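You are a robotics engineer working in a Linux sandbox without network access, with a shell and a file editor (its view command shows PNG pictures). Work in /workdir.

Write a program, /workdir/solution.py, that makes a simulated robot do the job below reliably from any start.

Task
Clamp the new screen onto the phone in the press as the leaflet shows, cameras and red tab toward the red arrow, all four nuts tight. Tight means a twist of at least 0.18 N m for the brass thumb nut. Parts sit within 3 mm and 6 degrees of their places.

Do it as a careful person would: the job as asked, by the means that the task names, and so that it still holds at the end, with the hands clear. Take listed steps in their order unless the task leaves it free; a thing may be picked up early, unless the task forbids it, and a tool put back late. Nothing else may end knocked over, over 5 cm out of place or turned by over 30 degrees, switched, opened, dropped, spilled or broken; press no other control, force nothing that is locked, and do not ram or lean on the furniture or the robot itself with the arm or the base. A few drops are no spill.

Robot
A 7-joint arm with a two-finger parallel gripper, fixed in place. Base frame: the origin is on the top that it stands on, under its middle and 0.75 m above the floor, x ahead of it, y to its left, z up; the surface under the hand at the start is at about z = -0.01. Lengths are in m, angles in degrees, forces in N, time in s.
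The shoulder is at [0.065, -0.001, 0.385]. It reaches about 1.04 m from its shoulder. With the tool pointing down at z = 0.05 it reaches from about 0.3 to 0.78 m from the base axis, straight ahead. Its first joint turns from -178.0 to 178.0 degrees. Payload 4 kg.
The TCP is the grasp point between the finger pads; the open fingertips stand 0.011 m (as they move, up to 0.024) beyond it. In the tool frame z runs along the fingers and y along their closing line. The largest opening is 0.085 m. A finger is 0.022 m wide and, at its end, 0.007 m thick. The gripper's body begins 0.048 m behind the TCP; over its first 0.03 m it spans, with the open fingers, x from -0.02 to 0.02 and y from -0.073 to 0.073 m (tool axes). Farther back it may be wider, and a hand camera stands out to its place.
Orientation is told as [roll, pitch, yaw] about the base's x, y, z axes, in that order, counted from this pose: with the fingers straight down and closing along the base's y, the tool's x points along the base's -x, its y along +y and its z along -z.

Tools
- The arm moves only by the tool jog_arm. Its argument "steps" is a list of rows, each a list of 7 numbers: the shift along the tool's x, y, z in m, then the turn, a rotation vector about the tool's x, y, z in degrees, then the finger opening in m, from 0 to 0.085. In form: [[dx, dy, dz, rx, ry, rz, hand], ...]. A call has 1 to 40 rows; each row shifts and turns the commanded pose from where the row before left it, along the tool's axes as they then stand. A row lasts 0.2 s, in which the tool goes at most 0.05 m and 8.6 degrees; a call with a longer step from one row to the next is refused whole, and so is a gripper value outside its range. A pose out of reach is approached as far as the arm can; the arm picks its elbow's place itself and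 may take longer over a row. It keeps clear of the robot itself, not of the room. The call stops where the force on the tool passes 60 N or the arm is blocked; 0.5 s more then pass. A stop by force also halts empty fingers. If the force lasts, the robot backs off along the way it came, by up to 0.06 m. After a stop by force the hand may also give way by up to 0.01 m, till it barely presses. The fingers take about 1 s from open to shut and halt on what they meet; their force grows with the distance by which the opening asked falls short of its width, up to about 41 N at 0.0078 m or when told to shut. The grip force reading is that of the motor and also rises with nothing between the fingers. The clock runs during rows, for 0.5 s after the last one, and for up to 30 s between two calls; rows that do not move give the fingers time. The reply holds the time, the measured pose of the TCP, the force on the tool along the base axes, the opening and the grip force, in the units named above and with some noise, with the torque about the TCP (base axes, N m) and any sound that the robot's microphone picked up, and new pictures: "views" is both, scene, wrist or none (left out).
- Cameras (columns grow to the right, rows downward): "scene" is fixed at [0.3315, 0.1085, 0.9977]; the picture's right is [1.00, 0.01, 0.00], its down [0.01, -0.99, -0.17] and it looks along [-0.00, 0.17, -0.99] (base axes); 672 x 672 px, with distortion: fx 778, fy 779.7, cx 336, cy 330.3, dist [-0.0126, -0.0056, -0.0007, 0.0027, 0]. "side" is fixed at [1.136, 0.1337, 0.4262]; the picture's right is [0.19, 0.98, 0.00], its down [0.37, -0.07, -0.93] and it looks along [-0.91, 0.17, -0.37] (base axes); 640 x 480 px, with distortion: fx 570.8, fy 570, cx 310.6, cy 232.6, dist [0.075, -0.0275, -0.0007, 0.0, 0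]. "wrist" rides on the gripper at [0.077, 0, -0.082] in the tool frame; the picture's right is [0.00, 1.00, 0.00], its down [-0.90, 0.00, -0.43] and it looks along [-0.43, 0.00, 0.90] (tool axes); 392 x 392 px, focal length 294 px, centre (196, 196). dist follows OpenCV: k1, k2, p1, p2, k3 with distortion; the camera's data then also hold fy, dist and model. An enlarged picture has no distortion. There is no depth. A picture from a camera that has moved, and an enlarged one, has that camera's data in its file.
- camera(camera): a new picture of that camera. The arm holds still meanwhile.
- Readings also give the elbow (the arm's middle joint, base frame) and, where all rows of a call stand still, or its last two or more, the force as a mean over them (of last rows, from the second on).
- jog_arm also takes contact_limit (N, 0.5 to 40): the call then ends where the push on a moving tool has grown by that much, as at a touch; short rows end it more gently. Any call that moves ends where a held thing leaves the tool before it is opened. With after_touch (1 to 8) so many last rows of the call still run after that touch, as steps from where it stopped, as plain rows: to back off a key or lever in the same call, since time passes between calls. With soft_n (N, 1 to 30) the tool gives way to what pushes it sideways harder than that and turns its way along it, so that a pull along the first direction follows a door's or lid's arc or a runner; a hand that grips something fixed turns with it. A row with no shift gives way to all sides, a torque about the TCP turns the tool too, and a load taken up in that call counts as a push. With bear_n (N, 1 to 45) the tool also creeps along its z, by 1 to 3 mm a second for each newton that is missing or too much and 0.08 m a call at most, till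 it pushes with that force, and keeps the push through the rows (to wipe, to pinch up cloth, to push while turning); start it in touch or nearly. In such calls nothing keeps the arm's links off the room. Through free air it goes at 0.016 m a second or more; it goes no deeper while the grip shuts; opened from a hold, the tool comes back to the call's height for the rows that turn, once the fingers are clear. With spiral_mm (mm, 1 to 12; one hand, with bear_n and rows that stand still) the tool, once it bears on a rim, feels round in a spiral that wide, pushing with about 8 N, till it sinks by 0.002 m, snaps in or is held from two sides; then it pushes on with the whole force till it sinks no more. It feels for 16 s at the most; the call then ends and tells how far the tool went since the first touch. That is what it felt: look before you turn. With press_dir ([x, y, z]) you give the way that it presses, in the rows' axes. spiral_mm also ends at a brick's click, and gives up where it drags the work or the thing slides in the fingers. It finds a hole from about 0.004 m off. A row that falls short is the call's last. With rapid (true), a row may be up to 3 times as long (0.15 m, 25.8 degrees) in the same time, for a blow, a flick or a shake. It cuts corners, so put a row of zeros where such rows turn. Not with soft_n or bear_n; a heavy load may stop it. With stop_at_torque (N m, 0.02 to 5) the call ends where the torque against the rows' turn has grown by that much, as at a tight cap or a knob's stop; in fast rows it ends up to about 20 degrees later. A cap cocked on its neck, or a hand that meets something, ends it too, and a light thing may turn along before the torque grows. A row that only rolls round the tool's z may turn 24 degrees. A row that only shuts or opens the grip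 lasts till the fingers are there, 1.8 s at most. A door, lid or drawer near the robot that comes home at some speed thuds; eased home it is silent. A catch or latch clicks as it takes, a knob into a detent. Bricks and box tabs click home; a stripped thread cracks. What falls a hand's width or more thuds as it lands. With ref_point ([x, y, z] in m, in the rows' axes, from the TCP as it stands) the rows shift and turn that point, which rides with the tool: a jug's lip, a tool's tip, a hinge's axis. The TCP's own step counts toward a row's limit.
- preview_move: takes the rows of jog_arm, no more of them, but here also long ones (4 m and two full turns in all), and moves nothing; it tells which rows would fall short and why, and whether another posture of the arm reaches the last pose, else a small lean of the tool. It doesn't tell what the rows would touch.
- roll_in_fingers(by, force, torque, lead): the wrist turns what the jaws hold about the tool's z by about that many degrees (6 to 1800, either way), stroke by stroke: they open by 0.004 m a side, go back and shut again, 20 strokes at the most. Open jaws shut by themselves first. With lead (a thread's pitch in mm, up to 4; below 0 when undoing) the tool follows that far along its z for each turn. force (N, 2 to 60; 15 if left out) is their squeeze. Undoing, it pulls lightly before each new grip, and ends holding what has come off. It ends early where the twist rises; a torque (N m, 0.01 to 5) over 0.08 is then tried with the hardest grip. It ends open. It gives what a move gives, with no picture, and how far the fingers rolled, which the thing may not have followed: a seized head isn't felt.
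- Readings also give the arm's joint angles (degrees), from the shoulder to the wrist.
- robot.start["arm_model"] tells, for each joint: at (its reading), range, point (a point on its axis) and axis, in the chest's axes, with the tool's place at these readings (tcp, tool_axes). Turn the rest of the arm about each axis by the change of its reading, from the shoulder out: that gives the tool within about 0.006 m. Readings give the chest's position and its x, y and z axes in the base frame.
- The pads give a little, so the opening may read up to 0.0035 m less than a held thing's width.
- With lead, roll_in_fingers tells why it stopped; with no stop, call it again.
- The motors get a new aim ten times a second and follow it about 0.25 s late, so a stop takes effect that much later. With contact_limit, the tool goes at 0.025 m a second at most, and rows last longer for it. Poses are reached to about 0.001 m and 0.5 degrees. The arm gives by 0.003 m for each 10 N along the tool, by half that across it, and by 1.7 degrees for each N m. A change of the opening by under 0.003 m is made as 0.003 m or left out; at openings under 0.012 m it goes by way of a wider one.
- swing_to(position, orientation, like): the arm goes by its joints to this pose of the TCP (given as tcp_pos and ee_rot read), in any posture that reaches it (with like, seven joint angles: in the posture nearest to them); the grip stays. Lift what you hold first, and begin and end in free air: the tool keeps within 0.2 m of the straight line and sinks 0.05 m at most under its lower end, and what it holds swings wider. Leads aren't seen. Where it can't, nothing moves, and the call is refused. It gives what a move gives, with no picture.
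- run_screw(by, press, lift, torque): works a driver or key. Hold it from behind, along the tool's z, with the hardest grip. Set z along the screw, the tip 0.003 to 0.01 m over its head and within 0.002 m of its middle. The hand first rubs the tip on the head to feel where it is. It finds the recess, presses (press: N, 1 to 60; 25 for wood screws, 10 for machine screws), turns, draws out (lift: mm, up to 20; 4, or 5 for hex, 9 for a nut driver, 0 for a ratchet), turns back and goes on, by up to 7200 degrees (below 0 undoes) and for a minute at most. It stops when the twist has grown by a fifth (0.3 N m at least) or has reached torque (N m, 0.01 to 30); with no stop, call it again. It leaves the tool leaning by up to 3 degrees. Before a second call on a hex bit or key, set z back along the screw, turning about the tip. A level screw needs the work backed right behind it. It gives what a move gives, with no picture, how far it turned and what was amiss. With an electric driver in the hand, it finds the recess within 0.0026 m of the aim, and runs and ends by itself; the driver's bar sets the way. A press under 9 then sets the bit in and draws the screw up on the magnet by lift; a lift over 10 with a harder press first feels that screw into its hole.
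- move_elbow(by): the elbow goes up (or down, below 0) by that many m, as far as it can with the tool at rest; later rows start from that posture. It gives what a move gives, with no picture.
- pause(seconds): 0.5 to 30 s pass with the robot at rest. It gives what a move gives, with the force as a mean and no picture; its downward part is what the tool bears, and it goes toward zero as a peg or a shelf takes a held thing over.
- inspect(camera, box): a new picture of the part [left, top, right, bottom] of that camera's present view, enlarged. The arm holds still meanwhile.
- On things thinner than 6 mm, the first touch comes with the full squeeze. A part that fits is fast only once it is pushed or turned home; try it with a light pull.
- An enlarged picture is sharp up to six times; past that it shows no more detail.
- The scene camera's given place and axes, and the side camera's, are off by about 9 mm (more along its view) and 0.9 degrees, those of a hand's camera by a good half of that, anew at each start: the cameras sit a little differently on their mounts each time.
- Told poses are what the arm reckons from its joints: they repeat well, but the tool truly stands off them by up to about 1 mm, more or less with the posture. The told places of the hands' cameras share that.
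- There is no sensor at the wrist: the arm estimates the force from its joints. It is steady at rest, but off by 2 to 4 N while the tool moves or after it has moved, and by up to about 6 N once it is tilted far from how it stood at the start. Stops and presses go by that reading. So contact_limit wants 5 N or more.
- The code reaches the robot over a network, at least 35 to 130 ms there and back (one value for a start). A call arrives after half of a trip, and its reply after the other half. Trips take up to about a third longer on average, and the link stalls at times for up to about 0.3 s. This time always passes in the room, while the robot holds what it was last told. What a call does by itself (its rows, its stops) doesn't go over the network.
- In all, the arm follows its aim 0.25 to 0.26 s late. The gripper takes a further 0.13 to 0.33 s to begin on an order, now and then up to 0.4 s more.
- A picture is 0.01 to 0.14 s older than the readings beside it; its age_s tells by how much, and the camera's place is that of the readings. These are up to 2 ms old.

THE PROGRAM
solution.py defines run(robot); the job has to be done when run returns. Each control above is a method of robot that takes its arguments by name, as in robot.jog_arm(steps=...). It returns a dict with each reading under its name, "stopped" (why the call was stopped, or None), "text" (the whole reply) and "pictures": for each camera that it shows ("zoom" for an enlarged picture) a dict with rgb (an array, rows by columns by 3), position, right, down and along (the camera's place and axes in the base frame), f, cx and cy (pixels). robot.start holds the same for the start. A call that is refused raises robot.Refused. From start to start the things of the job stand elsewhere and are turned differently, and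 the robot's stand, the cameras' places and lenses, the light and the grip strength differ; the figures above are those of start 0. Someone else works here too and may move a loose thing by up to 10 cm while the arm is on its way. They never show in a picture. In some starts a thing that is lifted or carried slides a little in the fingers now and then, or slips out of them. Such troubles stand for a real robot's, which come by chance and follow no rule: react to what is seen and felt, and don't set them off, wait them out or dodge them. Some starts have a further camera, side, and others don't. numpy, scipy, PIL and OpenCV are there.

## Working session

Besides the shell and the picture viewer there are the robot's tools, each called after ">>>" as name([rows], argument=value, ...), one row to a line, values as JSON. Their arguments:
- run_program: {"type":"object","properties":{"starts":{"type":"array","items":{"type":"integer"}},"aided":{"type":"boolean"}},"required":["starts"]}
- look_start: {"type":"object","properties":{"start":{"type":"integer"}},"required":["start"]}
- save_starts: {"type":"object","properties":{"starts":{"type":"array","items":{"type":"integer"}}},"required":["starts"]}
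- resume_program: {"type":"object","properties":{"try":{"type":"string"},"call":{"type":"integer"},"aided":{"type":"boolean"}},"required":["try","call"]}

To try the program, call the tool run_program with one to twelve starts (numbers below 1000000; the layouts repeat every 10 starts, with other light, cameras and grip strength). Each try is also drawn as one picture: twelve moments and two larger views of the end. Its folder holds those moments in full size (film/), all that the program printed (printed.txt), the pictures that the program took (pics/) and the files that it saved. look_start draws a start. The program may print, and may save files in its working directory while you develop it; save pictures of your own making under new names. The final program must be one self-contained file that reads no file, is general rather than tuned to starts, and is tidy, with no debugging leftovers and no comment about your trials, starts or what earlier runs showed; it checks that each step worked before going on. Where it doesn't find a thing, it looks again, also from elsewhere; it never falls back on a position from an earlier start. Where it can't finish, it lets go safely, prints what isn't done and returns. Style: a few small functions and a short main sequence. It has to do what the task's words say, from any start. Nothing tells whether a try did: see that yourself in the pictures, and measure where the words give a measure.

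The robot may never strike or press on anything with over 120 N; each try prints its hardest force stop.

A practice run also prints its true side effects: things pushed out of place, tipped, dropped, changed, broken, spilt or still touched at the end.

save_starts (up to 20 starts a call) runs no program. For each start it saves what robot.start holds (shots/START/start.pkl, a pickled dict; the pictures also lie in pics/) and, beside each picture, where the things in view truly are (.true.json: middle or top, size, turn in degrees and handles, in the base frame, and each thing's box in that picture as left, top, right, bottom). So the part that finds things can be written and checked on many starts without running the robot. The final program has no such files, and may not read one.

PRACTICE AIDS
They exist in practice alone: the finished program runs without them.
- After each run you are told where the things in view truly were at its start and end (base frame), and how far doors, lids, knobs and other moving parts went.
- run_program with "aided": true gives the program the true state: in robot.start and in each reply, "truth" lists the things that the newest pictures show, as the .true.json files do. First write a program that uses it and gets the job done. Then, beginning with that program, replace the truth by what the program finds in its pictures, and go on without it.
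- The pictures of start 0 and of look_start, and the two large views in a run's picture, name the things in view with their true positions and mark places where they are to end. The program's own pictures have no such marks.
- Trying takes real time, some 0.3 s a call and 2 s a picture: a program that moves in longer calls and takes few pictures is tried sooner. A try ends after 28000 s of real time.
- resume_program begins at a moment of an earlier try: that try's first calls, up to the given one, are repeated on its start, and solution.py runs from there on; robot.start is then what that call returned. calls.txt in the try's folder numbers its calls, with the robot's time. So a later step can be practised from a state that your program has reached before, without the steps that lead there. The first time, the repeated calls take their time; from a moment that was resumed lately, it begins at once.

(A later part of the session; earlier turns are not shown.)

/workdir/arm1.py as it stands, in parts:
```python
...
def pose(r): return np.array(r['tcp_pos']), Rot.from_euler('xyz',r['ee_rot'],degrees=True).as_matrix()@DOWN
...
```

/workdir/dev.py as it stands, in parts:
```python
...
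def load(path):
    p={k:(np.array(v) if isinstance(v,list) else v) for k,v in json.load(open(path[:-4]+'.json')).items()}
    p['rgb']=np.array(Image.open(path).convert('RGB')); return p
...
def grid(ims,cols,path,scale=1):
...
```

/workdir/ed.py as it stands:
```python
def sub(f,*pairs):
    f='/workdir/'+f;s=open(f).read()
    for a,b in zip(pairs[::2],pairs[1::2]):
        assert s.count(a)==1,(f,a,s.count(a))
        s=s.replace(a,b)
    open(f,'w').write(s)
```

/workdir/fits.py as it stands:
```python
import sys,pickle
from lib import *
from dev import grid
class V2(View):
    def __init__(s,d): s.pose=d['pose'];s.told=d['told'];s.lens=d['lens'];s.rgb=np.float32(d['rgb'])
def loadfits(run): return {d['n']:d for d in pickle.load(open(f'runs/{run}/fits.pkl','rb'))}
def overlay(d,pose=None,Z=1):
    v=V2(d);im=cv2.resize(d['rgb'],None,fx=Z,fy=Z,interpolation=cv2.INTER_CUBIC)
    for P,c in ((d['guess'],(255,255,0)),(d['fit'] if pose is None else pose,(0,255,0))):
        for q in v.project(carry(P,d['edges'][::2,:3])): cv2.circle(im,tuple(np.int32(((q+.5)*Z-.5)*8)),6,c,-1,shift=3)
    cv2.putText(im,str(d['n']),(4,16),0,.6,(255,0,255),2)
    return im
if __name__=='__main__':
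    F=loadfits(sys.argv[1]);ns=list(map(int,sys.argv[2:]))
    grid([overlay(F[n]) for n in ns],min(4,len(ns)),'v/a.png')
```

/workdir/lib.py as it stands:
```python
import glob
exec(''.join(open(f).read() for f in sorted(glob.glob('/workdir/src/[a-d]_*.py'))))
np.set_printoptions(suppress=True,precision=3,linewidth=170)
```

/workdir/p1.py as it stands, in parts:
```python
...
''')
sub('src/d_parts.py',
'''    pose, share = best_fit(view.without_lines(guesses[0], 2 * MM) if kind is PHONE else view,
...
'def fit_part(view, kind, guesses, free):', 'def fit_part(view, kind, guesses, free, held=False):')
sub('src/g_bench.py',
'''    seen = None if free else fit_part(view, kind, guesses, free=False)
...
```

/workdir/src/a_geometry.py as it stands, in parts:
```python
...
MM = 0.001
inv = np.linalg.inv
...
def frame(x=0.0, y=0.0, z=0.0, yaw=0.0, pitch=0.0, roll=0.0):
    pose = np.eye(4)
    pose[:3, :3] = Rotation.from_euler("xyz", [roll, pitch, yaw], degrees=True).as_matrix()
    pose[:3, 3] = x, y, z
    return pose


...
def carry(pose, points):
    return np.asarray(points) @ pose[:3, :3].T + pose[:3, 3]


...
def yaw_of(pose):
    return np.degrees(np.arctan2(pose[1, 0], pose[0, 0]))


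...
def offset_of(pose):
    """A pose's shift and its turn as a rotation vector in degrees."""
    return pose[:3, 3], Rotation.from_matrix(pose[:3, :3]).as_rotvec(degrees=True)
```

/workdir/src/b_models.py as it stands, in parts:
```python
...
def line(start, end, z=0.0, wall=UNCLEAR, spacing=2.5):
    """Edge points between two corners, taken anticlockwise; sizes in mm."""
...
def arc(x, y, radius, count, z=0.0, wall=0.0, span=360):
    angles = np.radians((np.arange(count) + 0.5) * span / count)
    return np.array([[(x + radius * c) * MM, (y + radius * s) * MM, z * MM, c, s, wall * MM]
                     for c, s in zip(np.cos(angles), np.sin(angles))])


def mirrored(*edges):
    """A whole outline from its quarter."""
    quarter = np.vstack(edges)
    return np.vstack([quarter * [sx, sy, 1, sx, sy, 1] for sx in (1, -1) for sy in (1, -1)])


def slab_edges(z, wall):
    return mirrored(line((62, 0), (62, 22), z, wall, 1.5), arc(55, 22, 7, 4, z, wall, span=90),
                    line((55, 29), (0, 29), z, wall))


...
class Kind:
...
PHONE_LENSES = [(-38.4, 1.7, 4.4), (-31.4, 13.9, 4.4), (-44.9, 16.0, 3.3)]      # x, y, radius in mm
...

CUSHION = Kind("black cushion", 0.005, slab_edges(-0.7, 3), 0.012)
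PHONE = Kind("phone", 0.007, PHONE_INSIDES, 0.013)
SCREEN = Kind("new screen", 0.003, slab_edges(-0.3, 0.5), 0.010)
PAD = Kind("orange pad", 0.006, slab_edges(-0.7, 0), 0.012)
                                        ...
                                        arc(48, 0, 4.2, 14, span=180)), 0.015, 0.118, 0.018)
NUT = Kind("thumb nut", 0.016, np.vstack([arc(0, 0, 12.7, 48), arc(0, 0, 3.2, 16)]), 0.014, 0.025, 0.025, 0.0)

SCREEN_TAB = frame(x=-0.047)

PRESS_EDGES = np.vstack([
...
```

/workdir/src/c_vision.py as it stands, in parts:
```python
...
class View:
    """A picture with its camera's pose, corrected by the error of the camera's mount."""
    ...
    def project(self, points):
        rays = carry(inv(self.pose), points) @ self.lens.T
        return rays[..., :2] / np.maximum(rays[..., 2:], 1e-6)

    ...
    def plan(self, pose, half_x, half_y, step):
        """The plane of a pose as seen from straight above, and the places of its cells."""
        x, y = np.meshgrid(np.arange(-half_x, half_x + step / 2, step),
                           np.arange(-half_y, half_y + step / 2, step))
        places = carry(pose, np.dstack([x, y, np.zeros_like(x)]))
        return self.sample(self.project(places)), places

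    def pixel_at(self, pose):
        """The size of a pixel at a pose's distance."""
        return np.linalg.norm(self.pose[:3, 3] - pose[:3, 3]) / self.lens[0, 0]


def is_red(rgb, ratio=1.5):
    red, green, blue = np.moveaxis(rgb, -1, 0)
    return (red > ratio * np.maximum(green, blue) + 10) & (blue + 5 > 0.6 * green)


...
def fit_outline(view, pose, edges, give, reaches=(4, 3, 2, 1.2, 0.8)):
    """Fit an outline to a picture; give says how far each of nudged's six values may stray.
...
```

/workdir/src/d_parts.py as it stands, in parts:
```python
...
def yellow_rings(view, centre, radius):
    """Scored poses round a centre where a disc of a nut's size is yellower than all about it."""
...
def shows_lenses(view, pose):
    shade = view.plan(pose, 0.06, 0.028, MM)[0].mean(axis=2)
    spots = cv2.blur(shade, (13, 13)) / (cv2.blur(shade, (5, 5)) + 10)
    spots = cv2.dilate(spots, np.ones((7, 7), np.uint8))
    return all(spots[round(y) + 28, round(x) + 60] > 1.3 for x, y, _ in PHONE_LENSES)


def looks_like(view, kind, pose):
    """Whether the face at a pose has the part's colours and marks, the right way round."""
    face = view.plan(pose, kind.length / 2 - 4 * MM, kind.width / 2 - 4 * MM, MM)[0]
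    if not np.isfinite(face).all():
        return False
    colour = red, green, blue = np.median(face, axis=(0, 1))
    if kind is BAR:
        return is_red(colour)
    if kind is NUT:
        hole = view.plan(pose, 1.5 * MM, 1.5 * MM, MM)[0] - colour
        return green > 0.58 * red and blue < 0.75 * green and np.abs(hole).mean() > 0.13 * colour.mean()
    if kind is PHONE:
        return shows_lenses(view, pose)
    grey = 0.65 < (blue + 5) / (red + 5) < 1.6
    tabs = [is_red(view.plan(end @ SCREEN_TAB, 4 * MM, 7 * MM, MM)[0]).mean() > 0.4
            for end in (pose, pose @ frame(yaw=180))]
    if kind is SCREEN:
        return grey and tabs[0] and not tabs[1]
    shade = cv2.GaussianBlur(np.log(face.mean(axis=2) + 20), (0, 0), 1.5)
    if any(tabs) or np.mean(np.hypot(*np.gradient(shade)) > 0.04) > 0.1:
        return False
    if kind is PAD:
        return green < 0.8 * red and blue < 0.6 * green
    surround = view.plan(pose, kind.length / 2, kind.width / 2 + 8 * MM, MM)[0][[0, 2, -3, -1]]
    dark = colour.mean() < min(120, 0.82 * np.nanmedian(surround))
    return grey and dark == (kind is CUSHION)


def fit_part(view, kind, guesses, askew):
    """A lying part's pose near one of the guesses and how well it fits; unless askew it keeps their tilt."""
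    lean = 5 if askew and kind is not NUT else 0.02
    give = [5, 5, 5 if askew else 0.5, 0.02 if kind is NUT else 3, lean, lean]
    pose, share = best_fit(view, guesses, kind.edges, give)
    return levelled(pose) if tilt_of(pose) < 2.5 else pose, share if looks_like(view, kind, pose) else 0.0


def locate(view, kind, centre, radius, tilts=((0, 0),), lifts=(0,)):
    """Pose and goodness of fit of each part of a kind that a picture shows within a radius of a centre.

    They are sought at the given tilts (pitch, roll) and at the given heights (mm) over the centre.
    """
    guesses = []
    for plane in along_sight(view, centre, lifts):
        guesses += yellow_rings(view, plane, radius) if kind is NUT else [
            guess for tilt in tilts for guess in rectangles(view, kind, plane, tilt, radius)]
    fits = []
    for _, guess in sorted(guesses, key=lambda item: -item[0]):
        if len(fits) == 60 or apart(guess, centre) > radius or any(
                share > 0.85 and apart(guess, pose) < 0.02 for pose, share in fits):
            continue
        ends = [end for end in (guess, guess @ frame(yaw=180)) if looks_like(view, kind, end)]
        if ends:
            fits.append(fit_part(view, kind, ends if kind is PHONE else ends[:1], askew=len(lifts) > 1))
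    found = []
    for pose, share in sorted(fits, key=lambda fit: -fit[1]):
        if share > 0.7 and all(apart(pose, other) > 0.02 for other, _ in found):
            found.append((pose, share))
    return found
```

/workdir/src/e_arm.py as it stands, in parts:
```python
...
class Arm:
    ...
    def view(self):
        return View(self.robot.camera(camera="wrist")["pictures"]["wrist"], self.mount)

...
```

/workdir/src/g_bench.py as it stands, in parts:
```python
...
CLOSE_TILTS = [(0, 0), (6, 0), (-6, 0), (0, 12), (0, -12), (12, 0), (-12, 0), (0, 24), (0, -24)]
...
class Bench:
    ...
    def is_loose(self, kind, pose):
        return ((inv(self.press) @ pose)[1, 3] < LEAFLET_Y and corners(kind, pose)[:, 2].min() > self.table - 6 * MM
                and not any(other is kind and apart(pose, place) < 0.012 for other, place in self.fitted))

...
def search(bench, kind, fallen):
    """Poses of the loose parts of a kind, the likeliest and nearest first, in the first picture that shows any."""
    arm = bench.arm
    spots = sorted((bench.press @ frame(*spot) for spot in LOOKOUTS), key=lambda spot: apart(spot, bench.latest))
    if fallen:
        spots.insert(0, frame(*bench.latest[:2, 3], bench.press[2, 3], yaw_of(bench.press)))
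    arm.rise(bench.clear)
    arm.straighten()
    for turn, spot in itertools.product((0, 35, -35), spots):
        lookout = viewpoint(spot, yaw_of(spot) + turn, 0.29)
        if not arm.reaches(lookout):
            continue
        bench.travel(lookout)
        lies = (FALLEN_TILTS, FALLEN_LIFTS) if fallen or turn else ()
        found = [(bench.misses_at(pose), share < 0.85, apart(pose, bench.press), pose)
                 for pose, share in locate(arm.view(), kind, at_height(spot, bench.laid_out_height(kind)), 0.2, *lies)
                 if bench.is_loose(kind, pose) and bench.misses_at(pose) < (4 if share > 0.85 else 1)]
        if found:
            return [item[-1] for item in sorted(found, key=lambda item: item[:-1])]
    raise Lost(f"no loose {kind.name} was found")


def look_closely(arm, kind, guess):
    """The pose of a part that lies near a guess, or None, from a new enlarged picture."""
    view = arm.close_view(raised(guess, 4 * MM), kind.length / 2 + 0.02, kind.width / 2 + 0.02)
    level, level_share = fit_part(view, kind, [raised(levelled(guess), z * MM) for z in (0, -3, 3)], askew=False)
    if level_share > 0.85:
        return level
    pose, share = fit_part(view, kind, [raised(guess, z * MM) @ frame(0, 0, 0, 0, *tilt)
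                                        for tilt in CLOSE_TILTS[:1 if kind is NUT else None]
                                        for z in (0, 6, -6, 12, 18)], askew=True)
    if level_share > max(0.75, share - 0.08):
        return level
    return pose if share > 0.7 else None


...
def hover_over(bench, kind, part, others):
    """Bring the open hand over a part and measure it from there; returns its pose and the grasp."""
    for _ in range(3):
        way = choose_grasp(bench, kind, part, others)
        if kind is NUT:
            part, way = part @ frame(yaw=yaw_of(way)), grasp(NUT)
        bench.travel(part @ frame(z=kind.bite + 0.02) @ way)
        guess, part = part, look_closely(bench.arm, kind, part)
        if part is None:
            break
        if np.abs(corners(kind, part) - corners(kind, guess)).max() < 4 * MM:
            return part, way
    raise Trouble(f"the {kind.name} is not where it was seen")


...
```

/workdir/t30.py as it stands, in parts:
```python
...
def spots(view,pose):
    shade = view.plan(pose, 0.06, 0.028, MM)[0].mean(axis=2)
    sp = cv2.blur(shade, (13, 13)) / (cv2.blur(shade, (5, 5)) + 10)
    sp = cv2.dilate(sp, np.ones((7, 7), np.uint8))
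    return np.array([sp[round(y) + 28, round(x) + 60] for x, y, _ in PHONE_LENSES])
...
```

View /workdir/v/a.png

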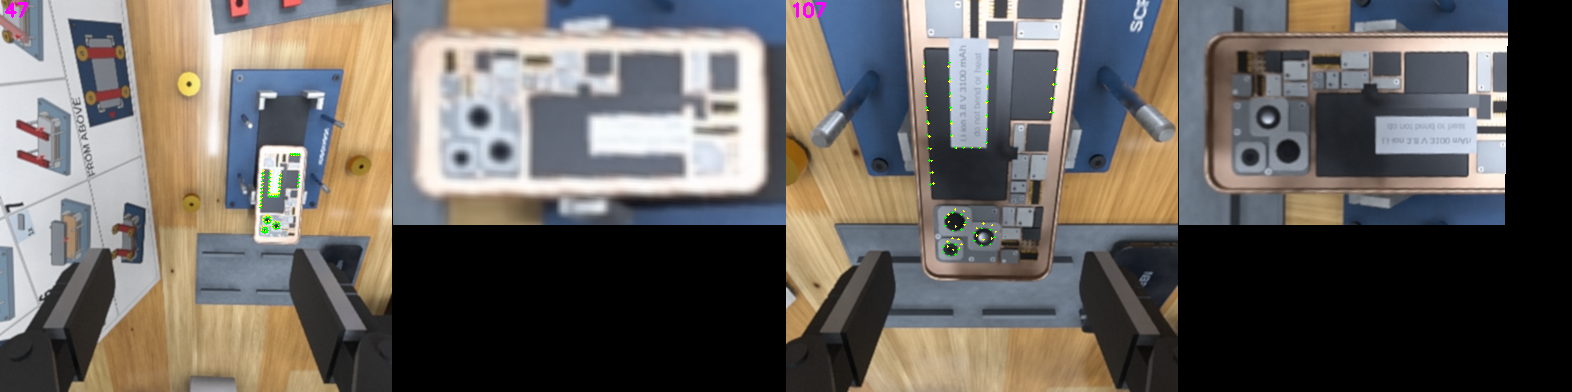

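```bash
cd /workdir && cat > t31.py <<'E'
from fits import *
from dev import load
import glob,re
def runinfo(run):
    log=open(f'runs/{run}/log.txt').read()
    x,y,z,yaw=map(float,re.search(r'PRESS \((.*?),(.*?),(.*?) y(.*?) ',log).groups());press=frame(x*MM,y*MM,z*MM,yaw)
    m=re.search(r'PRESS .*\) \[(.*)\] \[(.*)\]',log);M=np.eye(4);M[:3,3]=np.fromstring(m[1],sep=' ')*MM;M[:3,:3]=Rotation.from_rotvec(np.fromstring(m[2],sep=' '),degrees=True).as_matrix()
    return press,M
if __name__=='__main__':
  ims=[]
  for run,p in (('024_start23',(0.409,-0.263,0.057)),('024_start22',(0.42,0.33,0.01))):
    press,M=runinfo(run)
    fs=sorted(glob.glob(f'runs/{run}/pics/*_wrist.png'))[-12:]
    k=0
    for f in fs:
        v=View(load(f),M);q=v.project(np.array(p));r=45 if '23' in run else 90
        if (q>r).all() and (q<392-r).all() and k<4:
            k+=1;ims.append(cv2.resize(np.uint8(v.rgb[int(q[1])-r:int(q[1])+r,int(q[0])-r:int(q[0])+r]),(360,360),interpolation=cv2.INTER_CUBIC))
  grid(ims,4,'v/a.png')
E
python3 t31.py
```

```text
(no output)
```

View /workdir/v/a.png

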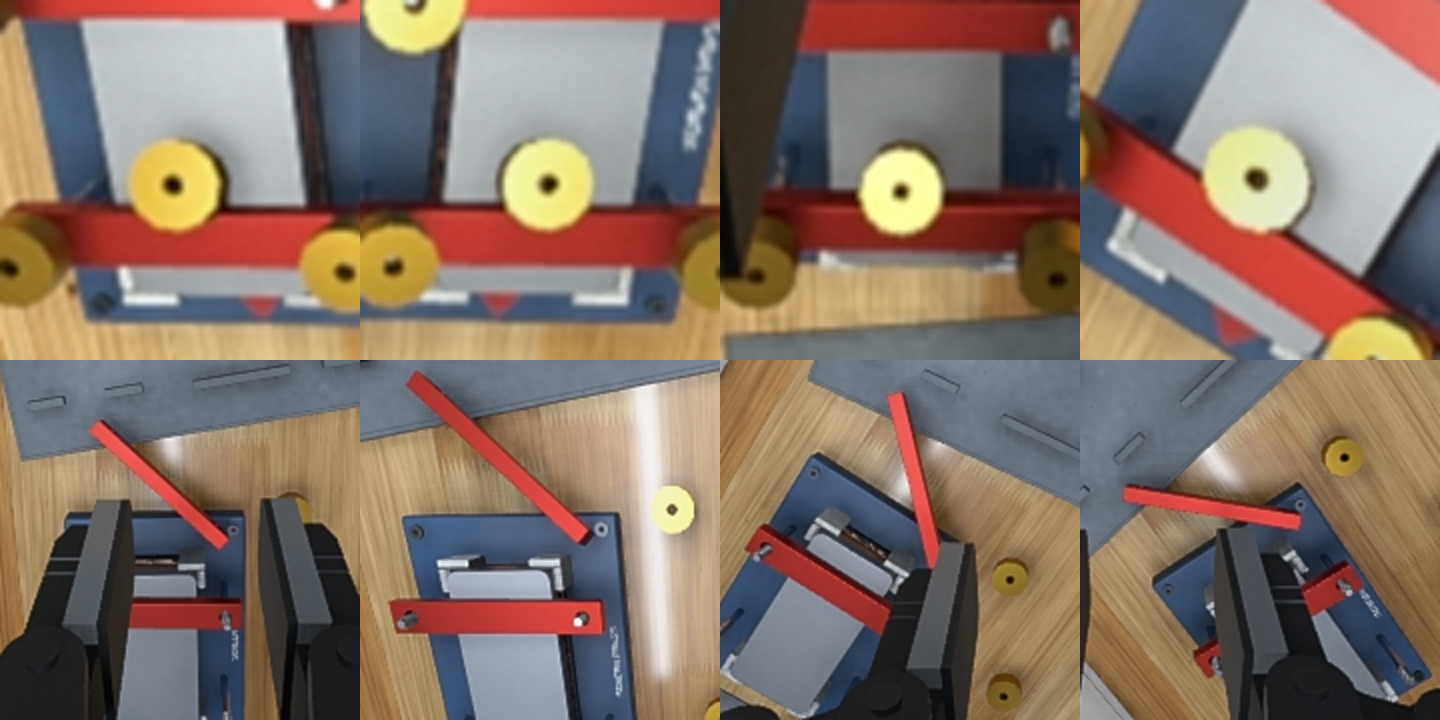

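```bash
cd /workdir && cat > t32.py <<'E'
from fits import *
ims=[];tabs=[]
for run in ('025_start24','025_start27','025_start29'):
    F=loadfits(run)
    ns=[n for n in F if len(F[n]['edges'])==len(NUT.edges) and F[n]['lens'][0,0]>400]
    for n in ns[:4]+ns[-1:]:
        d=dict(F[n]);v=V2(d);im=d['rgb'].copy()
        for q in v.project(carry(d['fit'],arc(0,0,12.7,24,-16)[:,:3])): cv2.circle(im,tuple(np.int32(q*8)),10,(0,255,0),-1,shift=3)
        ims.append(cv2.resize(im,(290,290)))
    ns=[n for n in F if F[n]['edges'].shape==SCREEN.edges.shape and np.allclose(F[n]['edges'][:,2],SCREEN.edges[:,2]) and F[n]['lens'][0,0]>320]
    for n in ns[:5]:
        v=V2(F[n]);rgb,pl=v.plan(F[n]['fit']@SCREEN_TAB,.012,.014,MM/5)
        m=is_red(rgb)
        if m.sum()>100:
            r,c=np.nonzero(m);print(run,n,'x',np.percentile(c,[1,99])/5-12-47,'y',np.percentile(r,[1,99])/5-14)
grid(ims,5,'v/a.png')
E
python3 t32.py
```

```text
025_start24 20 x [-53.  -41.4] y [-8.6  8.4]
025_start24 23 x [-52.4 -42.2] y [-8.4  8.4]
025_start27 22 x [-52.6 -42.6] y [-8.006  8.2  ]
025_start27 23 x [-53.  -42.8] y [-7.8  8.2]
025_start27 25 x [-52. -43.] y [-8.   7.8]
025_start27 26 x [-52.2 -42.8] y [-8.2  8.2]
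025_start27 27 x [-51.  -41.4] y [-8.4  8.2]
025_start29 29 x [-52.4 -42.2] y [-8.4  8.2]
025_start29 30 x [-52.962 -42.8  ] y [-8.4  7.8]
025_start29 31 x [-58.22 -39.4 ] y [-8.  8.]
025_start29 32 x [-52.4 -42.2] y [-8.6  7.8]
025_start29 130 x [-37. -35.] y [ 3.496 14.   ]
```

View /workdir/v/a.png

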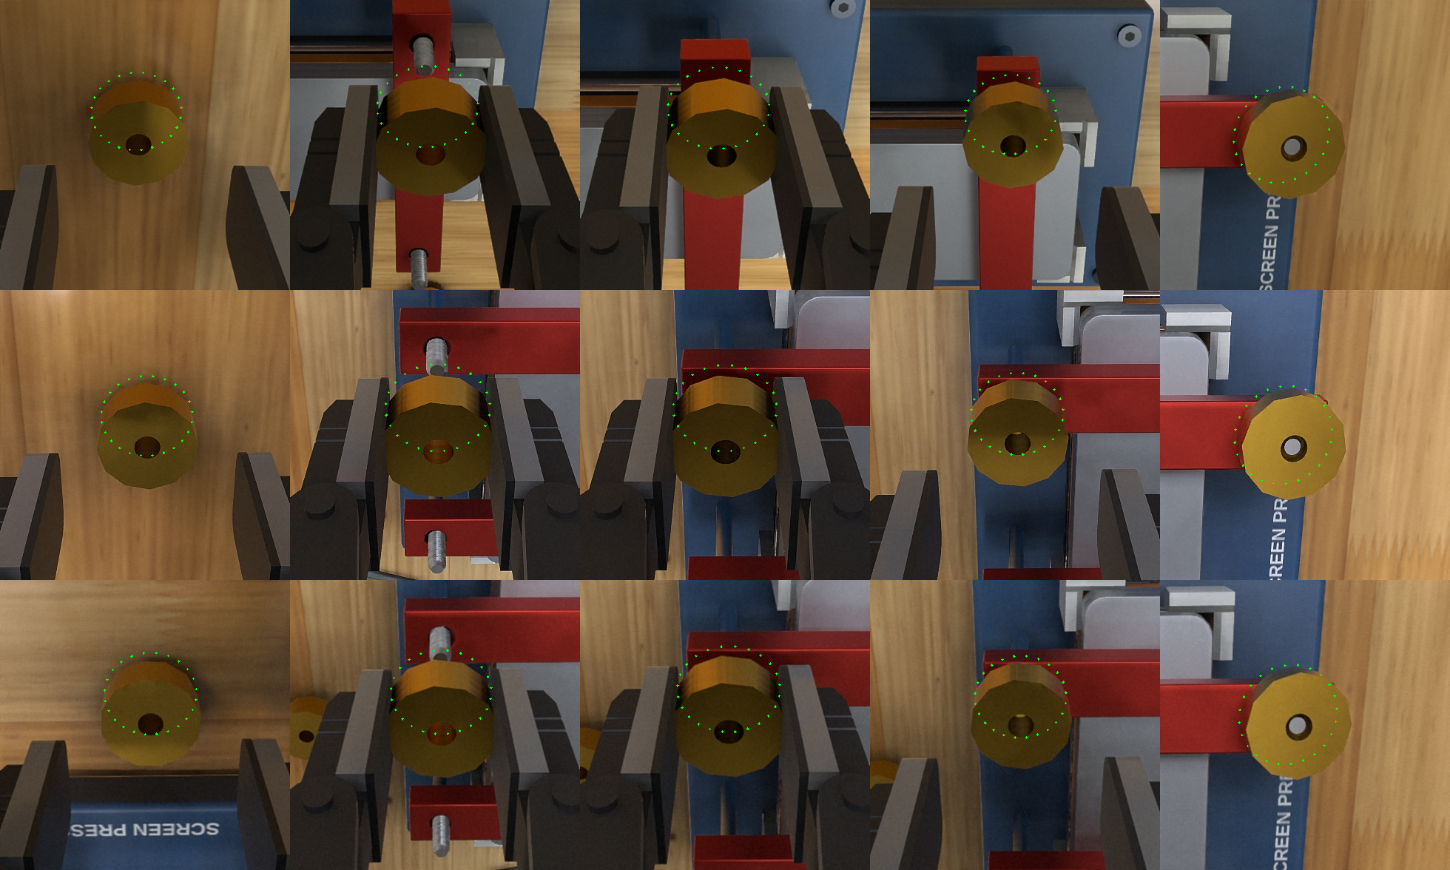

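```bash
cd /workdir && cat > t33.py <<'E'
from fits import *
import glob
N2=np.vstack([NUT.edges,arc(0,0,12.7,24,0,12)])
tab=mirrored(line((5,0),(5,7.5),0,0,1),line((4.5,8.1),(0,8.1),0,0,1));tab[:,0]-=.0474
S2=np.vstack([SCREEN.edges,tab]);print(len(SCREEN.edges),len(S2))
R={'nut':[],'scr':[]}
for run in sorted(glob.glob('runs/025*')+glob.glob('runs/021*')):
    F=loadfits(run[5:])
    for n,d in F.items():
        if len(d['edges'])==len(NUT.edges) and d['give'][2]!=5 or len(d['edges'])==len(NUT.edges) and d['give'][0]==3: k,E='nut',N2
        elif d['edges'].shape==SCREEN.edges.shape and np.allclose(d['edges'][:,2],SCREEN.edges[:,2]) and d['lens'][0,0]>320: k,E='scr',S2
        else: continue
        v=V2(d)
        p0,s0=fit_outline(v,d['fit'],d['edges'],np.array(d['give']))
        p1,s1=fit_outline(v,d['fit'],E,np.array(d['give']))
        R[k].append([d['give'][0]==3,s0,s1,*(offset_of(inv(p0)@p1)[0]*1e3)])
for k in R:
    A=np.array(R[k])
    for held in (0,1):
        B=A[A[:,0]==held][:,1:];print(k,held,len(B));print(np.percentile(B,[0,5,50,95,100],axis=0))
E
python3 t33.py
```

```text
164 212
nut 0 181
[[ 0.     0.023 -0.344 -0.35  -0.333]
 [ 0.75   0.807 -0.139 -0.084 -0.192]
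 [ 0.984  0.955 -0.058 -0.001 -0.085]
 [ 1.     1.     0.013  0.029  0.013]
 [ 1.     1.     0.927  0.483  0.076]]
nut 1 92
[[ 0.719  0.716 -0.647 -0.06  -0.698]
 [ 0.797  0.779 -0.515 -0.043 -0.569]
 [ 0.906  0.909 -0.357  0.005 -0.382]
 [ 1.     1.    -0.235  0.057 -0.255]
 [ 1.     1.    -0.133  0.1   -0.149]]
scr 0 27
[[ 0.341  0.335 -2.459 -0.169 -0.687]
 [ 0.704  0.563 -0.031 -0.015 -0.1  ]
 [ 0.945  0.958  0.005 -0.002 -0.012]
 [ 0.992  0.989  0.088  0.009  0.004]
 [ 0.994  0.991  0.774  0.113  0.809]]
scr 1 20
[[ 0.652  0.613 -0.307 -0.09  -1.094]
 [ 0.664  0.725 -0.253 -0.088 -0.2  ]
 [ 0.832  0.842  0.004 -0.011 -0.012]
 [ 0.88   0.906  0.128  0.068  0.024]
 [ 0.909  0.915  0.811  0.128  0.161]]
```

```bash
cd /workdir && cat > t34.py <<'E'
from fits import *
import glob
D=[]
for run in sorted(glob.glob('runs/025*')):
    F=loadfits(run[5:])
    D+=[d for d in F.values() if len(d['edges'])==len(NUT.edges) and (d['give'][2]!=5 or d['give'][0]==3) and d['lens'][0,0]>400]
for wall in (10,11,11.5,12,12.5,13):
    E=np.vstack([NUT.edges,arc(0,0,12.7,24,0,wall)]);R=[]
    for d in D:
        v=V2(d)
        p0,s0=fit_outline(v,d['fit'],d['edges'],np.array(d['give']))
        p1,s1=fit_outline(v,d['fit'],E,np.array(d['give']))
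        R.append([d['give'][0]==3,s0,s1,*(offset_of(inv(p0)@p1)[0]*1e3)])
    A=np.array(R);print(wall,*[np.median(A[A[:,0]==h][:,1:],axis=0) for h in (0,1)])
E
python3 t34.py; grep -h -A3 'PICKED thumb' runs/025_start2[4-9]/log.txt | grep -v mv | head -0; grep -h -B1 'INSERTED thumb' runs/025_start2[4-9]/log.txt | grep HOLD | cut -c1-60 | head -12;  grep -h 'INPLACE thumb' runs/025_start2[4-5]/log.txt | cut -c1-70
```

```text
10 [ 1.     0.966  0.077 -0.001  0.088] [0.906 0.841 0.227 0.005 0.243]
11 [ 1.     0.989  0.007 -0.001  0.003] [0.906 0.898 0.052 0.002 0.05 ]
11.5 [ 1.     0.989 -0.044 -0.002 -0.066] [ 0.906  0.909 -0.162 -0.    -0.182]
12 [ 1.     0.977 -0.061 -0.003 -0.102] [ 0.906  0.909 -0.359 -0.001 -0.382]
12.5 [ 1.     0.943 -0.057 -0.003 -0.093] [ 0.906  0.841 -0.331  0.002 -0.368]
13 [ 1.     0.932 -0.041 -0.002 -0.066] [ 0.906  0.83  -0.247  0.002 -0.254]
 263.2   HOLD [ 0.5 -0.3 10. ] [-0. -0.  0.] at (381.8,397.8
 449.3   HOLD [ 0.7 -0.3 10.1] [ 0. -0. -0.] at (306.1,397.5
 632.0   HOLD [ 1.  -0.  10.4] [-0.  0. -0.] at (306.0,301.4
 841.3   HOLD [ 0.  -0.1  9.8] [-0. -0.  0.] at (382.2,301.5
 270.8   HOLD [-0.   0.4 10. ] [-0. -0. -0.] at (481.1,-273.
 458.1   HOLD [-0.4  0.2 10.6] [-0.  0. -0.] at (427.6,-219.
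 653.9   HOLD [ 0.4  0.3 10. ] [-0.  0.  0.] at (359.6,-287.
 859.2   HOLD [ 0.7  0.1 10.4] [-0.  0. -0.] at (413.3,-340.
 275.8   HOLD [-1.3  0.3 10.4] [-0.  0. -0.] at (383.3,397.8
 465.7   HOLD [-0.3  0.4 10.4] [-0.  0. -0.] at (307.3,397.7
 658.1   HOLD [-0.7  0.8 11.4] [0. 0. 0.] at (307.3,301.4,68
 866.5   HOLD [0.6 0.4 9.9] [ 0.  0. -0.] at (383.3,301.7,68
 266.7 INPLACE thumb nut [ 0.1  0.3 -0.1] [0. 0. 0.]
 452.8 INPLACE thumb nut [ 0.3  0.1 -0. ] [ 0.  0. -0.]
 635.2 INPLACE thumb nut [ 0.3  0.2 -0. ] [0. 0. 0.]
 845.0 INPLACE thumb nut [0.2 0.3 0.1] [0. 0. 0.]
1423.6 INPLACE thumb nut [ 0.2 -0.5 -0. ] [0. 0. 0.]
1423.6 INPLACE thumb nut [ 0.5 -0.5 -0.1] [0. 0. 0.]
1423.6 INPLACE thumb nut [ 0.5  0.  -0. ] [ 0.  0. -0.]
1423.6 INPLACE thumb nut [ 0.1  0.1 -0. ] [0. 0. 0.]
 274.6 INPLACE thumb nut [-0.3  0.  -0.1] [0. 0. 0.]
 461.7 INPLACE thumb nut [-0.4  0.  -0.2] [0. 0. 0.]
 657.4 INPLACE thumb nut [-0.2 -0.2 -0.2] [ 0.  0. -0.]
 862.5 INPLACE thumb nut [-0.3 -0.3  0. ] [0. 0. 0.]
1378.3 INPLACE thumb nut [-0.2 -0.4 -0. ] [ 0.  0. -0.]
1378.3 INPLACE thumb nut [ 0.1 -0.5 -0.1] [0. 0. 0.]
1378.3 INPLACE thumb nut [ 0.2 -0.  -0.1] [ 0.  0. -0.]
1378.3 INPLACE thumb nut [-0.2  0.  -0.1] [ 0.  0. -0.]
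```

```bash
cd /workdir && cp -r src src_025 && cat > e1.py <<'E'
from ed import sub
sub('src/b_models.py',
'''CUSHION = Kind(''','''SCREEN_TAB = frame(x=-0.0474)
TAB_EDGES = mirrored(line((5, 0), (5, 7.5), 0, 0, 1), line((4.5, 8.1), (0, 8.1), 0, 0, 1)) + [SCREEN_TAB[0, 3], *[0] * 5]

CUSHION = Kind(''',
'''SCREEN = Kind("new screen", 0.003, slab_edges(-0.3, 0.5), 0.010)''',
'''SCREEN = Kind("new screen", 0.003, np.vstack([slab_edges(-0.3, 0.5), TAB_EDGES]), 0.010)''',
'''NUT = Kind("thumb nut", 0.016, np.vstack([arc(0, 0, 12.7, 48), arc(0, 0, 3.2, 16)]), 0.014, 0.025, 0.025, 0.0)

SCREEN_TAB = frame(x=-0.047)
''','''NUT = Kind("thumb nut", 0.016, np.vstack([arc(0, 0, 12.7, 40), arc(0, 0, 12.7, 24, wall=11), arc(0, 0, 3.2, 16)]),
           0.014, 0.025, 0.025, 0.0)
''')
sub('src/c_vision.py',
'''        return np.linalg.norm(self.pose[:3, 3] - pose[:3, 3]) / self.lens[0, 0]
''','''        return np.linalg.norm(self.pose[:3, 3] - pose[:3, 3]) / self.lens[0, 0]

    def apart(self, a, b):
        """Distance between two poses across the line of sight."""
        return np.linalg.norm(self.project(a[:3, 3]) - self.project(b[:3, 3])) * self.pixel_at(a)
''')
sub('src/d_parts.py',
'''    return all(spots[round(y) + 28, round(x) + 60] > 1.3 for x, y, _ in PHONE_LENSES)''',
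'''    return sum(spots[round(y) + 28, round(x) + 60] > 1.3 for x, y, _ in PHONE_LENSES) >= 2''',
'''    if not np.isfinite(face).all():
        return False
    colour = red, green, blue = np.median(face, axis=(0, 1))''',
'''    if np.isfinite(face).mean() < 0.8:
        return False
    colour = red, green, blue = np.nanmedian(face, axis=(0, 1))''',
'''    lean = 5 if askew and kind is not NUT else 0.02
''','''    lean = 5 if askew else 0.02
''',
'''    fits = []
    for _, guess in sorted(guesses, key=lambda item: -item[0]):
        if len(fits) == 60 or apart(guess, centre) > radius or any(
                share > 0.85 and apart(guess, pose) < 0.02 for pose, share in fits):''',
'''    fits, overlap = [], 0.8 * kind.width
    for _, guess in sorted(guesses, key=lambda item: -item[0]):
        if len(fits) == 60 or apart(guess, centre) > radius or any(
                share > 0.85 and view.apart(pose, guess) < overlap for pose, share in fits):''',
'''all(apart(pose, other) > 0.02 for other, _ in found)''','''all(view.apart(other, pose) > overlap for other, _ in found)''')
sub('src/g_bench.py',
'''(4 if share > 0.85 else 1)''','''(4 if share > 0.85 else 2)''',
'''                                        for tilt in CLOSE_TILTS[:1 if kind is NUT else None]
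                                        for z in (0, 6, -6, 12, 18)], askew=True)''',
'''                                        for tilt in CLOSE_TILTS for z in (0, 6, -6, 12, 18)], askew=True)''')
E
python3 e1.py && cat > t35.py <<'E'
from t31 import *
import time
run='024_start23';press,M=runinfo(run)
fs=sorted(glob.glob(f'runs/{run}/pics/*_wrist.png'))[-13:]
for f in fs:
    v=View(load(f),M);t=time.time()
    c=frame(0.409,-0.263,press[2,3],-45)
    R=locate(v,NUT,c,.2,[(0,0)],range(-10,60,13))
    print(f[-14:],round(time.time()-t,1),[(np.int32(p[:3,3]*1e3).tolist(),np.int32((inv(press)@p)[:2,2]*57).tolist(),round(float(s),2)) for p,s in R])
E
python3 t35.py
```

```text
/459_wrist.png 0.6 [([266, -379, 3], [13, -1], 0.86), ([410, -263, 63], [17, -2], 0.78)]
/480_wrist.png 0.5 [([410, -264, 64], [18, -3], 0.8)]
/483_wrist.png 0.2 []
/486_wrist.png 1.2 [([483, -271, 82], [10, 7], 0.94), ([409, -263, 61], [12, 14], 0.79), ([360, -285, 77], [0, 0], 0.76), ([429, -218, 79], [2, -2], 0.74)]
/489_wrist.png 0.8 []
/492_wrist.png 0.8 [([410, -265, 67], [13, -12], 0.89), ([482, -270, 75], [0, -3], 0.81), ([428, -217, 77], [0, 0], 0.79), ([361, -287, 81], [4, 2], 0.74)]
/496_wrist.png 0.4 [([360, -284, 79], [-2, 1], 0.84)]
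/499_wrist.png 1.4 [([410, -264, 62], [16, 0], 0.8), ([428, -217, 78], [0, 0], 0.75), ([484, -270, 83], [1, 2], 0.71)]
/502_wrist.png 0.3 []
/505_wrist.png 0.7 [([360, -287, 79], [0, 0], 0.76), ([411, -263, 63], [14, -4], 0.71)]
/508_wrist.png 0.6 [([415, -264, 53], [14, -1], 0.82), ([429, -217, 74], [0, 0], 0.78)]
/511_wrist.png 0.5 [([482, -272, 83], [5, -2], 0.94), ([425, -214, 67], [17, 0], 0.86), ([361, -286, 80], [0, 0], 0.84)]
/514_wrist.png 0.4 []
```

```bash
cd /workdir && cat > t36.py <<'E'
from fits import *
import glob
OLD=np.vstack([arc(0,0,12.7,48),arc(0,0,3.2,16)])
D=[]
for run in sorted(glob.glob('runs/02[145]*')):
    F=loadfits(run[5:])
    D+=[d for d in F.values() if len(d['edges'])==len(OLD) and d['lens'][0,0]<300]
print(len(D))
for name,E in (('old',OLD),('new',NUT.edges),('48',np.vstack([OLD,arc(0,0,12.7,24,0,11)])),('nohole',NUT.edges[:-16]),('hole8',np.vstack([NUT.edges[:-16],arc(0,0,3.2,8)]))):
    R=[]
    for d in D:
        if d['fit'][2,3]>.03: continue
        p,s=fit_outline(V2(d),d['guess'],E,np.array(d['give']));R.append([s,*(p[:3,3]-d['fit'][:3,3])*1e3])
    print(name,np.percentile(np.array(R)[:,0],[0,2,5,10,25,50]),np.std(R,axis=0)[1:])
E
python3 t36.py
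```

```text
141
old [0.703 0.719 0.734 0.766 0.859 0.922] [0. 0. 0.]
new [0.75  0.764 0.787 0.812 0.863 0.887] [0.393 0.339 1.036]
48 [0.716 0.773 0.777 0.816 0.864 0.886] [0.354 0.31  0.952]
nohole [0.656 0.721 0.772 0.809 0.844 0.875] [0.366 0.294 0.948]
hole8 [0.667 0.764 0.783 0.806 0.861 0.875] [0.382 0.317 0.989]
```

```bash
cd /workdir && cat > t37.py <<'E'
from t31 import *
# all far lookouts in the nut phase: share at every ring candidate that looks like a nut
rows=[];ims=[]
for run in sorted(glob.glob('runs/02[15]*')):
    run=run[5:];press,M=runinfo(run);F=loadfits(run);seen=set()
    for d in F.values():
        if len(d['edges'])==64 and d['lens'][0,0]<300 and d['told'].tobytes() not in seen:
            seen.add(d['told'].tobytes());v=V2(d)
            c=frame(*d['tool'][:2,3],press[2,3],yaw_of(press))
            for sc,g in yellow_rings(v,c,.2):
                if looks_like(v,NUT,g):
                    p,s=fit_part(v,NUT,[g],False);q=(inv(press)@p)[:2,3]
                    if q[1]>.18 or (abs(q)<[.075,.07]).all(): continue
                    px=v.project(p[:3,3]);im=cv2.resize(cv2.getRectSubPix(d['rgb'],(40,40),tuple(px)),(160,160),interpolation=cv2.INTER_CUBIC)
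                    cv2.putText(im,f'{s:.2f} {sc:.2f}',(2,14),0,.5,(255,0,255),1);rows.append((s,im))
rows.sort(key=lambda r:r[0]);print(np.array([r[0] for r in rows]))
grid([r[1] for r in rows[:40]],10,'v/a.png')
E
python3 t37.py
```

```text
[0.    0.    0.    0.    0.    0.    0.    0.212 0.237 0.25  0.25  0.25  0.263 0.275 0.275 0.278 0.287 0.287 0.287 0.3   0.3   0.312 0.312 0.312 0.312 0.325 0.325 0.325
 0.325 0.325 0.338 0.338 0.338 0.35  0.35  0.35  0.35  0.362 0.362 0.375 0.375 0.388 0.4   0.412 0.738 0.738 0.762 0.787 0.8   0.8   0.8   0.8   0.812 0.825 0.825 0.825
 0.825 0.838 0.838 0.838 0.838 0.85  0.85  0.85  0.85  0.85  0.85  0.863 0.863 0.863 0.863 0.863 0.863 0.863 0.875 0.875 0.875 0.875 0.875 0.875 0.875 0.875 0.875 0.875
 0.875 0.875 0.875 0.875 0.887 0.887 0.887 0.887 0.887 0.887 0.887 0.9   0.9   0.9   0.9   0.9   0.912 0.912 0.912 0.912 0.912 0.912 0.912 0.912 0.912 0.912 0.925 0.925
 0.925 0.925 0.925 0.925 0.925 0.925 0.925 0.925 0.925 0.925 0.925 0.938 0.938 0.938 0.938 0.938 0.938 0.938 0.95  0.95  0.95  0.95  0.95  0.95  0.95  0.95  0.95  0.963
 0.963 0.963 0.988 0.988]
```

View /workdir/v/a.png

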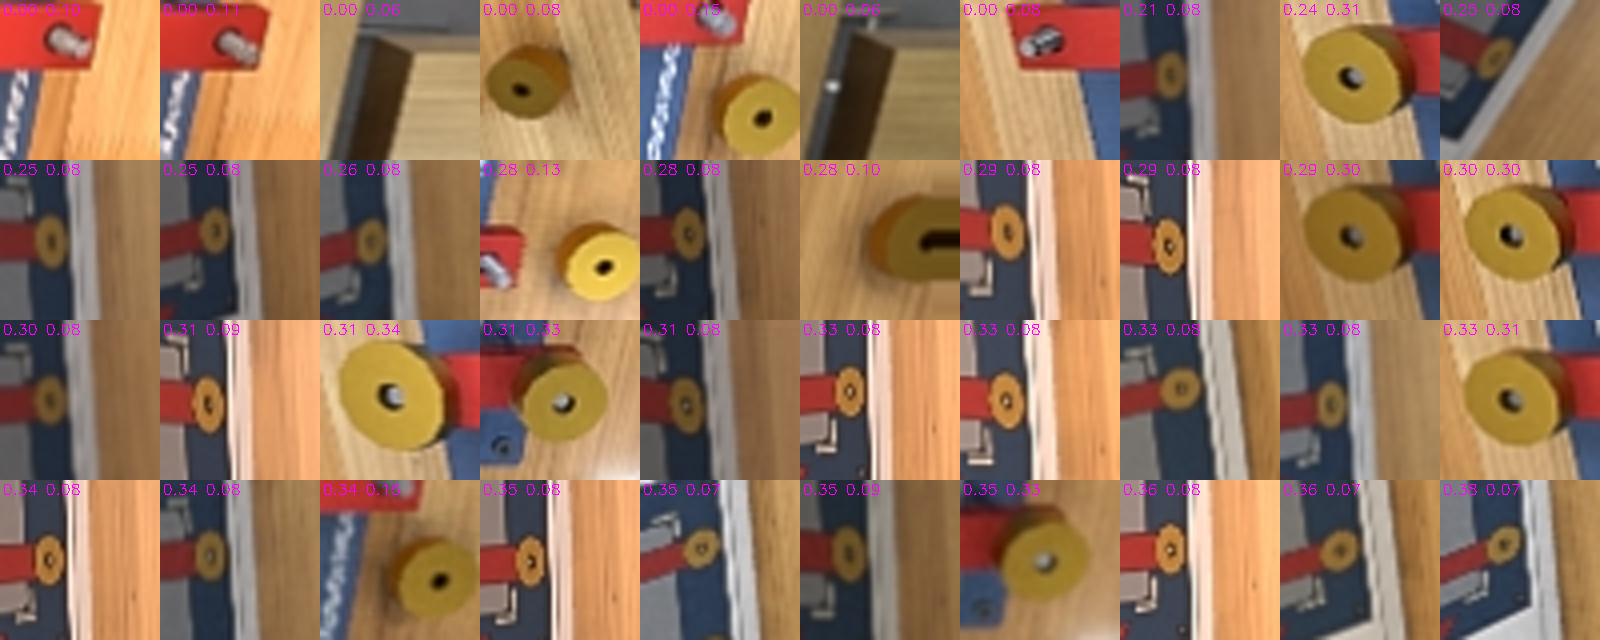

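```bash
cd /workdir && cat resume.py cfg.sh exp.py; python3 - <<'E'
from ed import sub
sub('src/g_bench.py','''        if part is None:
            break
''','''        if part is None or not bench.is_loose(kind, part):
            break
''')
E
awk '$2>835 && $2<848' runs/024_start23/calls.txt | cut -c1-100; echo;  awk '$2>192 && $2<203' runs/024_start20/calls.txt | cut -c1-100; echo; awk '$2>384 && $2<400' runs/024_start22/calls.txt | cut -c1-100; grep INPLACE runs/024_start22/log.txt | tail -1
```

```text
def resumed(robot, press, mount=(0,)*6, opening=None):
    r = robot.camera(camera='wrist')
    class R:
        start = {**robot.start, 'pictures': r['pictures']}
        Refused = robot.Refused
        def __getattr__(s, k): return getattr(robot, k)
    arm = Arm(R())
    m = np.eye(4); m[:3, 3] = np.array(mount[:3]) * MM; m[:3, :3] = Rotation.from_rotvec(mount[3:], degrees=True).as_matrix()
    arm.mount = m
    arm.opening = arm.reading['width'] if opening is None else opening
    return arm, Bench(arm, frame(*np.array(press[:3]) * MM, press[3]))
#!/bin/sh
python3 - "$1" <<'E2'
import re,sys
log=open(f'/workdir/runs/{sys.argv[1]}/log.txt').read()
m=re.search(r'PRESS \((.*?),(.*?),(.*?) y(.*?) t.*\) \[(.*)\] \[(.*)\]',log)
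open('/workdir/cfg.py','w').write(f"\nPRESS_={tuple(map(float,m.groups()[:4]))}\nMOUNT_={tuple(map(float,(m[5]+' '+m[6]).split()))}\n")
E2


def run(robot):
    arm, bench = resumed(robot, PRESS_, MOUNT_)
    def yaws():
        arm.move(viewpoint(bench.press @ frame(x=-0.2), yaw_of(bench.press), 0.2))
        T = [t for t in robot.camera(camera='scene')['truth'] if 'nut' in t['name']]
        return np.array([min(T, key=lambda t: np.hypot(*(n[:2, 3] - t['centre'][:2])))['yaw'] for n in nuts])
    nuts = [bench.press @ frame(x * STUD_X, y * STUD_Y, 0.057) for x, y in ((1, 1), (-1, 1), (-1, -1), (1, -1))]
    way = raised(grasp(NUT), 2 * MM)
    last = yaws()
    for rnd in range(5):
      for i, nut in enumerate(nuts):
        arm.opening = NUT.width + 0.012
        bench.travel(raised(nut @ way, 0.02))
        arm.lower(nut @ way)
        r = robot.roll_in_fingers(by=500 if rnd == 0 else 300, torque=0.3, lead=1.0, force=FORCE)
        arm.take(r); arm.aim, arm.opening = arm.pose, r['width']
        arm.rise(bench.clear)
        now = yaws()
        print(rnd, i, r['fingers rolled'], r.get('strokes'), (r['stopped'] or '')[-32:], 'real', (last - now) % 360, flush=True)
        last = now
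    print(r['text'][-600:])
FORCE = 60
433 835.7 s jog_arm
434 835.8 s inspect
435 836.9 s jog_arm
436 838.4 s jog_arm
437 838.5 s inspect
438 839.8 s jog_arm
439 841.0 s jog_arm
440 842.0 s jog_arm
441 842.1 s inspect
442 842.2 s preview_move
443 844.1 s jog_arm
444 844.2 s camera
445 844.4 s preview_move
446 846.5 s jog_arm
447 846.6 s camera
448 846.7 s preview_move

99 193.5 s jog_arm
100 194.8 s jog_arm
101 195.9 s jog_arm
102 196.8 s jog_arm
103 196.9 s inspect
104 199.4 s preview_move
105 201.4 s jog_arm
106 201.5 s camera

202 386.4 s jog_arm
203 386.5 s inspect
204 388.8 s jog_arm
205 391.6 s jog_arm
206 391.7 s inspect
207 394.4 s jog_arm
208 395.6 s jog_arm
209 396.5 s jog_arm
210 396.6 s inspect
211 399.2 s preview_move
 396.5 INPLACE clamp bar [ 0.2 -0.1 -1. ] [ 0.   0.  -0.9]
```

```bash
cd /workdir && grep -l 'left the tool' runs/*/log.txt | while read f; do echo "== $f"; grep -B3 -A12 -m1 'mv.*left the tool' $f | grep -E 'PICKED|left the tool|FOUND' | grep -v '!!' | sed -e 's/  */ /g' | cut -c1-110; done; ls runs/*/log.txt | wc -l; cat runs/*/log.txt | grep -c PICKED; for s in 24 25 26 27 28 29; do t=$(grep 'INPLACE pressure' runs/025_start$s/log.txt | awk '{print $1}'); awk -v t=$t -v s=$s '$2<=t+0.15{n=$0} END{print s, n}' runs/025_start$s/calls.txt; done
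```

```text
== runs/010_start1/log.txt
 68.8 PICKED phone (256.9,-160.3,17.3 y-39.05 t0.00) hold [-0.5 -0.8 15.1] [-0.3 -0. -0.1]
 72.4 mv (419.8,-280.0,129.4 y-45.11 t0.30) False [-0.1 -0.5 -0.1] [ 0. -0.1 0.1] [-54 44 -24 103 28 37 -31] [
== runs/013_start1/log.txt
 80.5 mv (256.8,-161.5,132.3 y-39.10 t0.30) False [33.9 -0.9 0.3] [ 0. 0.2 -0.2] [-53 32 -18 135 35 16 -35] [-
== runs/017_start10/log.txt
 109.3 mv (154.5,321.2,29.6 y-1.28 t15.00) False [ 2. 0.1 -7.7] [-0.3 0.6 -0.1] [ 50 52 -15 121 -2 13 -59] [ 4
 116.0 FOUND new screen (131.6,310.7,1.8 y-4.64 t0.00)
== runs/017_start14/log.txt
 299.7 PICKED phone (345.0,351.8,27.4 y-0.13 t8.50) hold [ 0.1 -0.8 6.1] [0.1 0.1 0. ]
 301.0 mv (344.2,351.6,90.5 y-0.24 t8.51) False [ 0.2 0.4 -0.2] [-0.1 -0.1 -0. ] [ 56 44 2 112 13 17 -67] [-0.
 308.1 FOUND phone (348.2,349.8,21.4 y-0.78 t8.23)
== runs/017_start17/log.txt
 250.3 PICKED pressure plate (539.7,291.4,10.1 y174.75 t0.00) hold [-0. 0. 8.1] [ 0.2 0.2 -179.9]
 251.8 mv (539.7,291.5,64.8 y-5.29 t0.04) False [ 0.7 0.1 -0.1] [ 0. 0.2 -0.3] [ 35 57 6 81 -8 41 -29] [ 0.4 -
 256.8 FOUND pressure plate (540.1,292.5,9.3 y175.71 t0.00)
== runs/024_start23/log.txt
 571.0 PICKED clamp bar (581.4,-371.9,19.9 y-37.10 t0.40) hold [ 0.4 -0. 15.1] [0. 0. 0.]
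 572.5 mv (581.5,-371.6,112.4 y-36.99 t0.04) False [-0.3 -0.1 0.2] [0. 0.4 0.1] [-32 61 8 60 -8 58 3] [-1.9 -0
 576.7 FOUND clamp bar (582.3,-372.0,19.4 y-36.82 t7.48) (638.4,-344.4,18.8 y133.48 t6.12)
== runs/025_start25/log.txt
 633.7 PICKED thumb nut (363.4,-424.0,16.3 y-45.10 t0.10) hold [-0.5 -0. 10.1] [0. 0. 0.]
 634.9 mv (363.6,-424.0,113.2 y-45.13 t0.03) False [ 0.2 0.5 19. ] [-0.2 0.1 -0. ] [-59 51 -7 90 10 38 1] [-0.
 639.3 FOUND thumb nut (363.8,-422.4,16.6 y-45.14 t0.00)
36
278
24 147 183.8 s preview_move
25 153 189.7 s inspect
26 145 191.3 s inspect
27 201 253.1 s inspect
28 164 205.8 s inspect
29 195 341.5 s inspect
```

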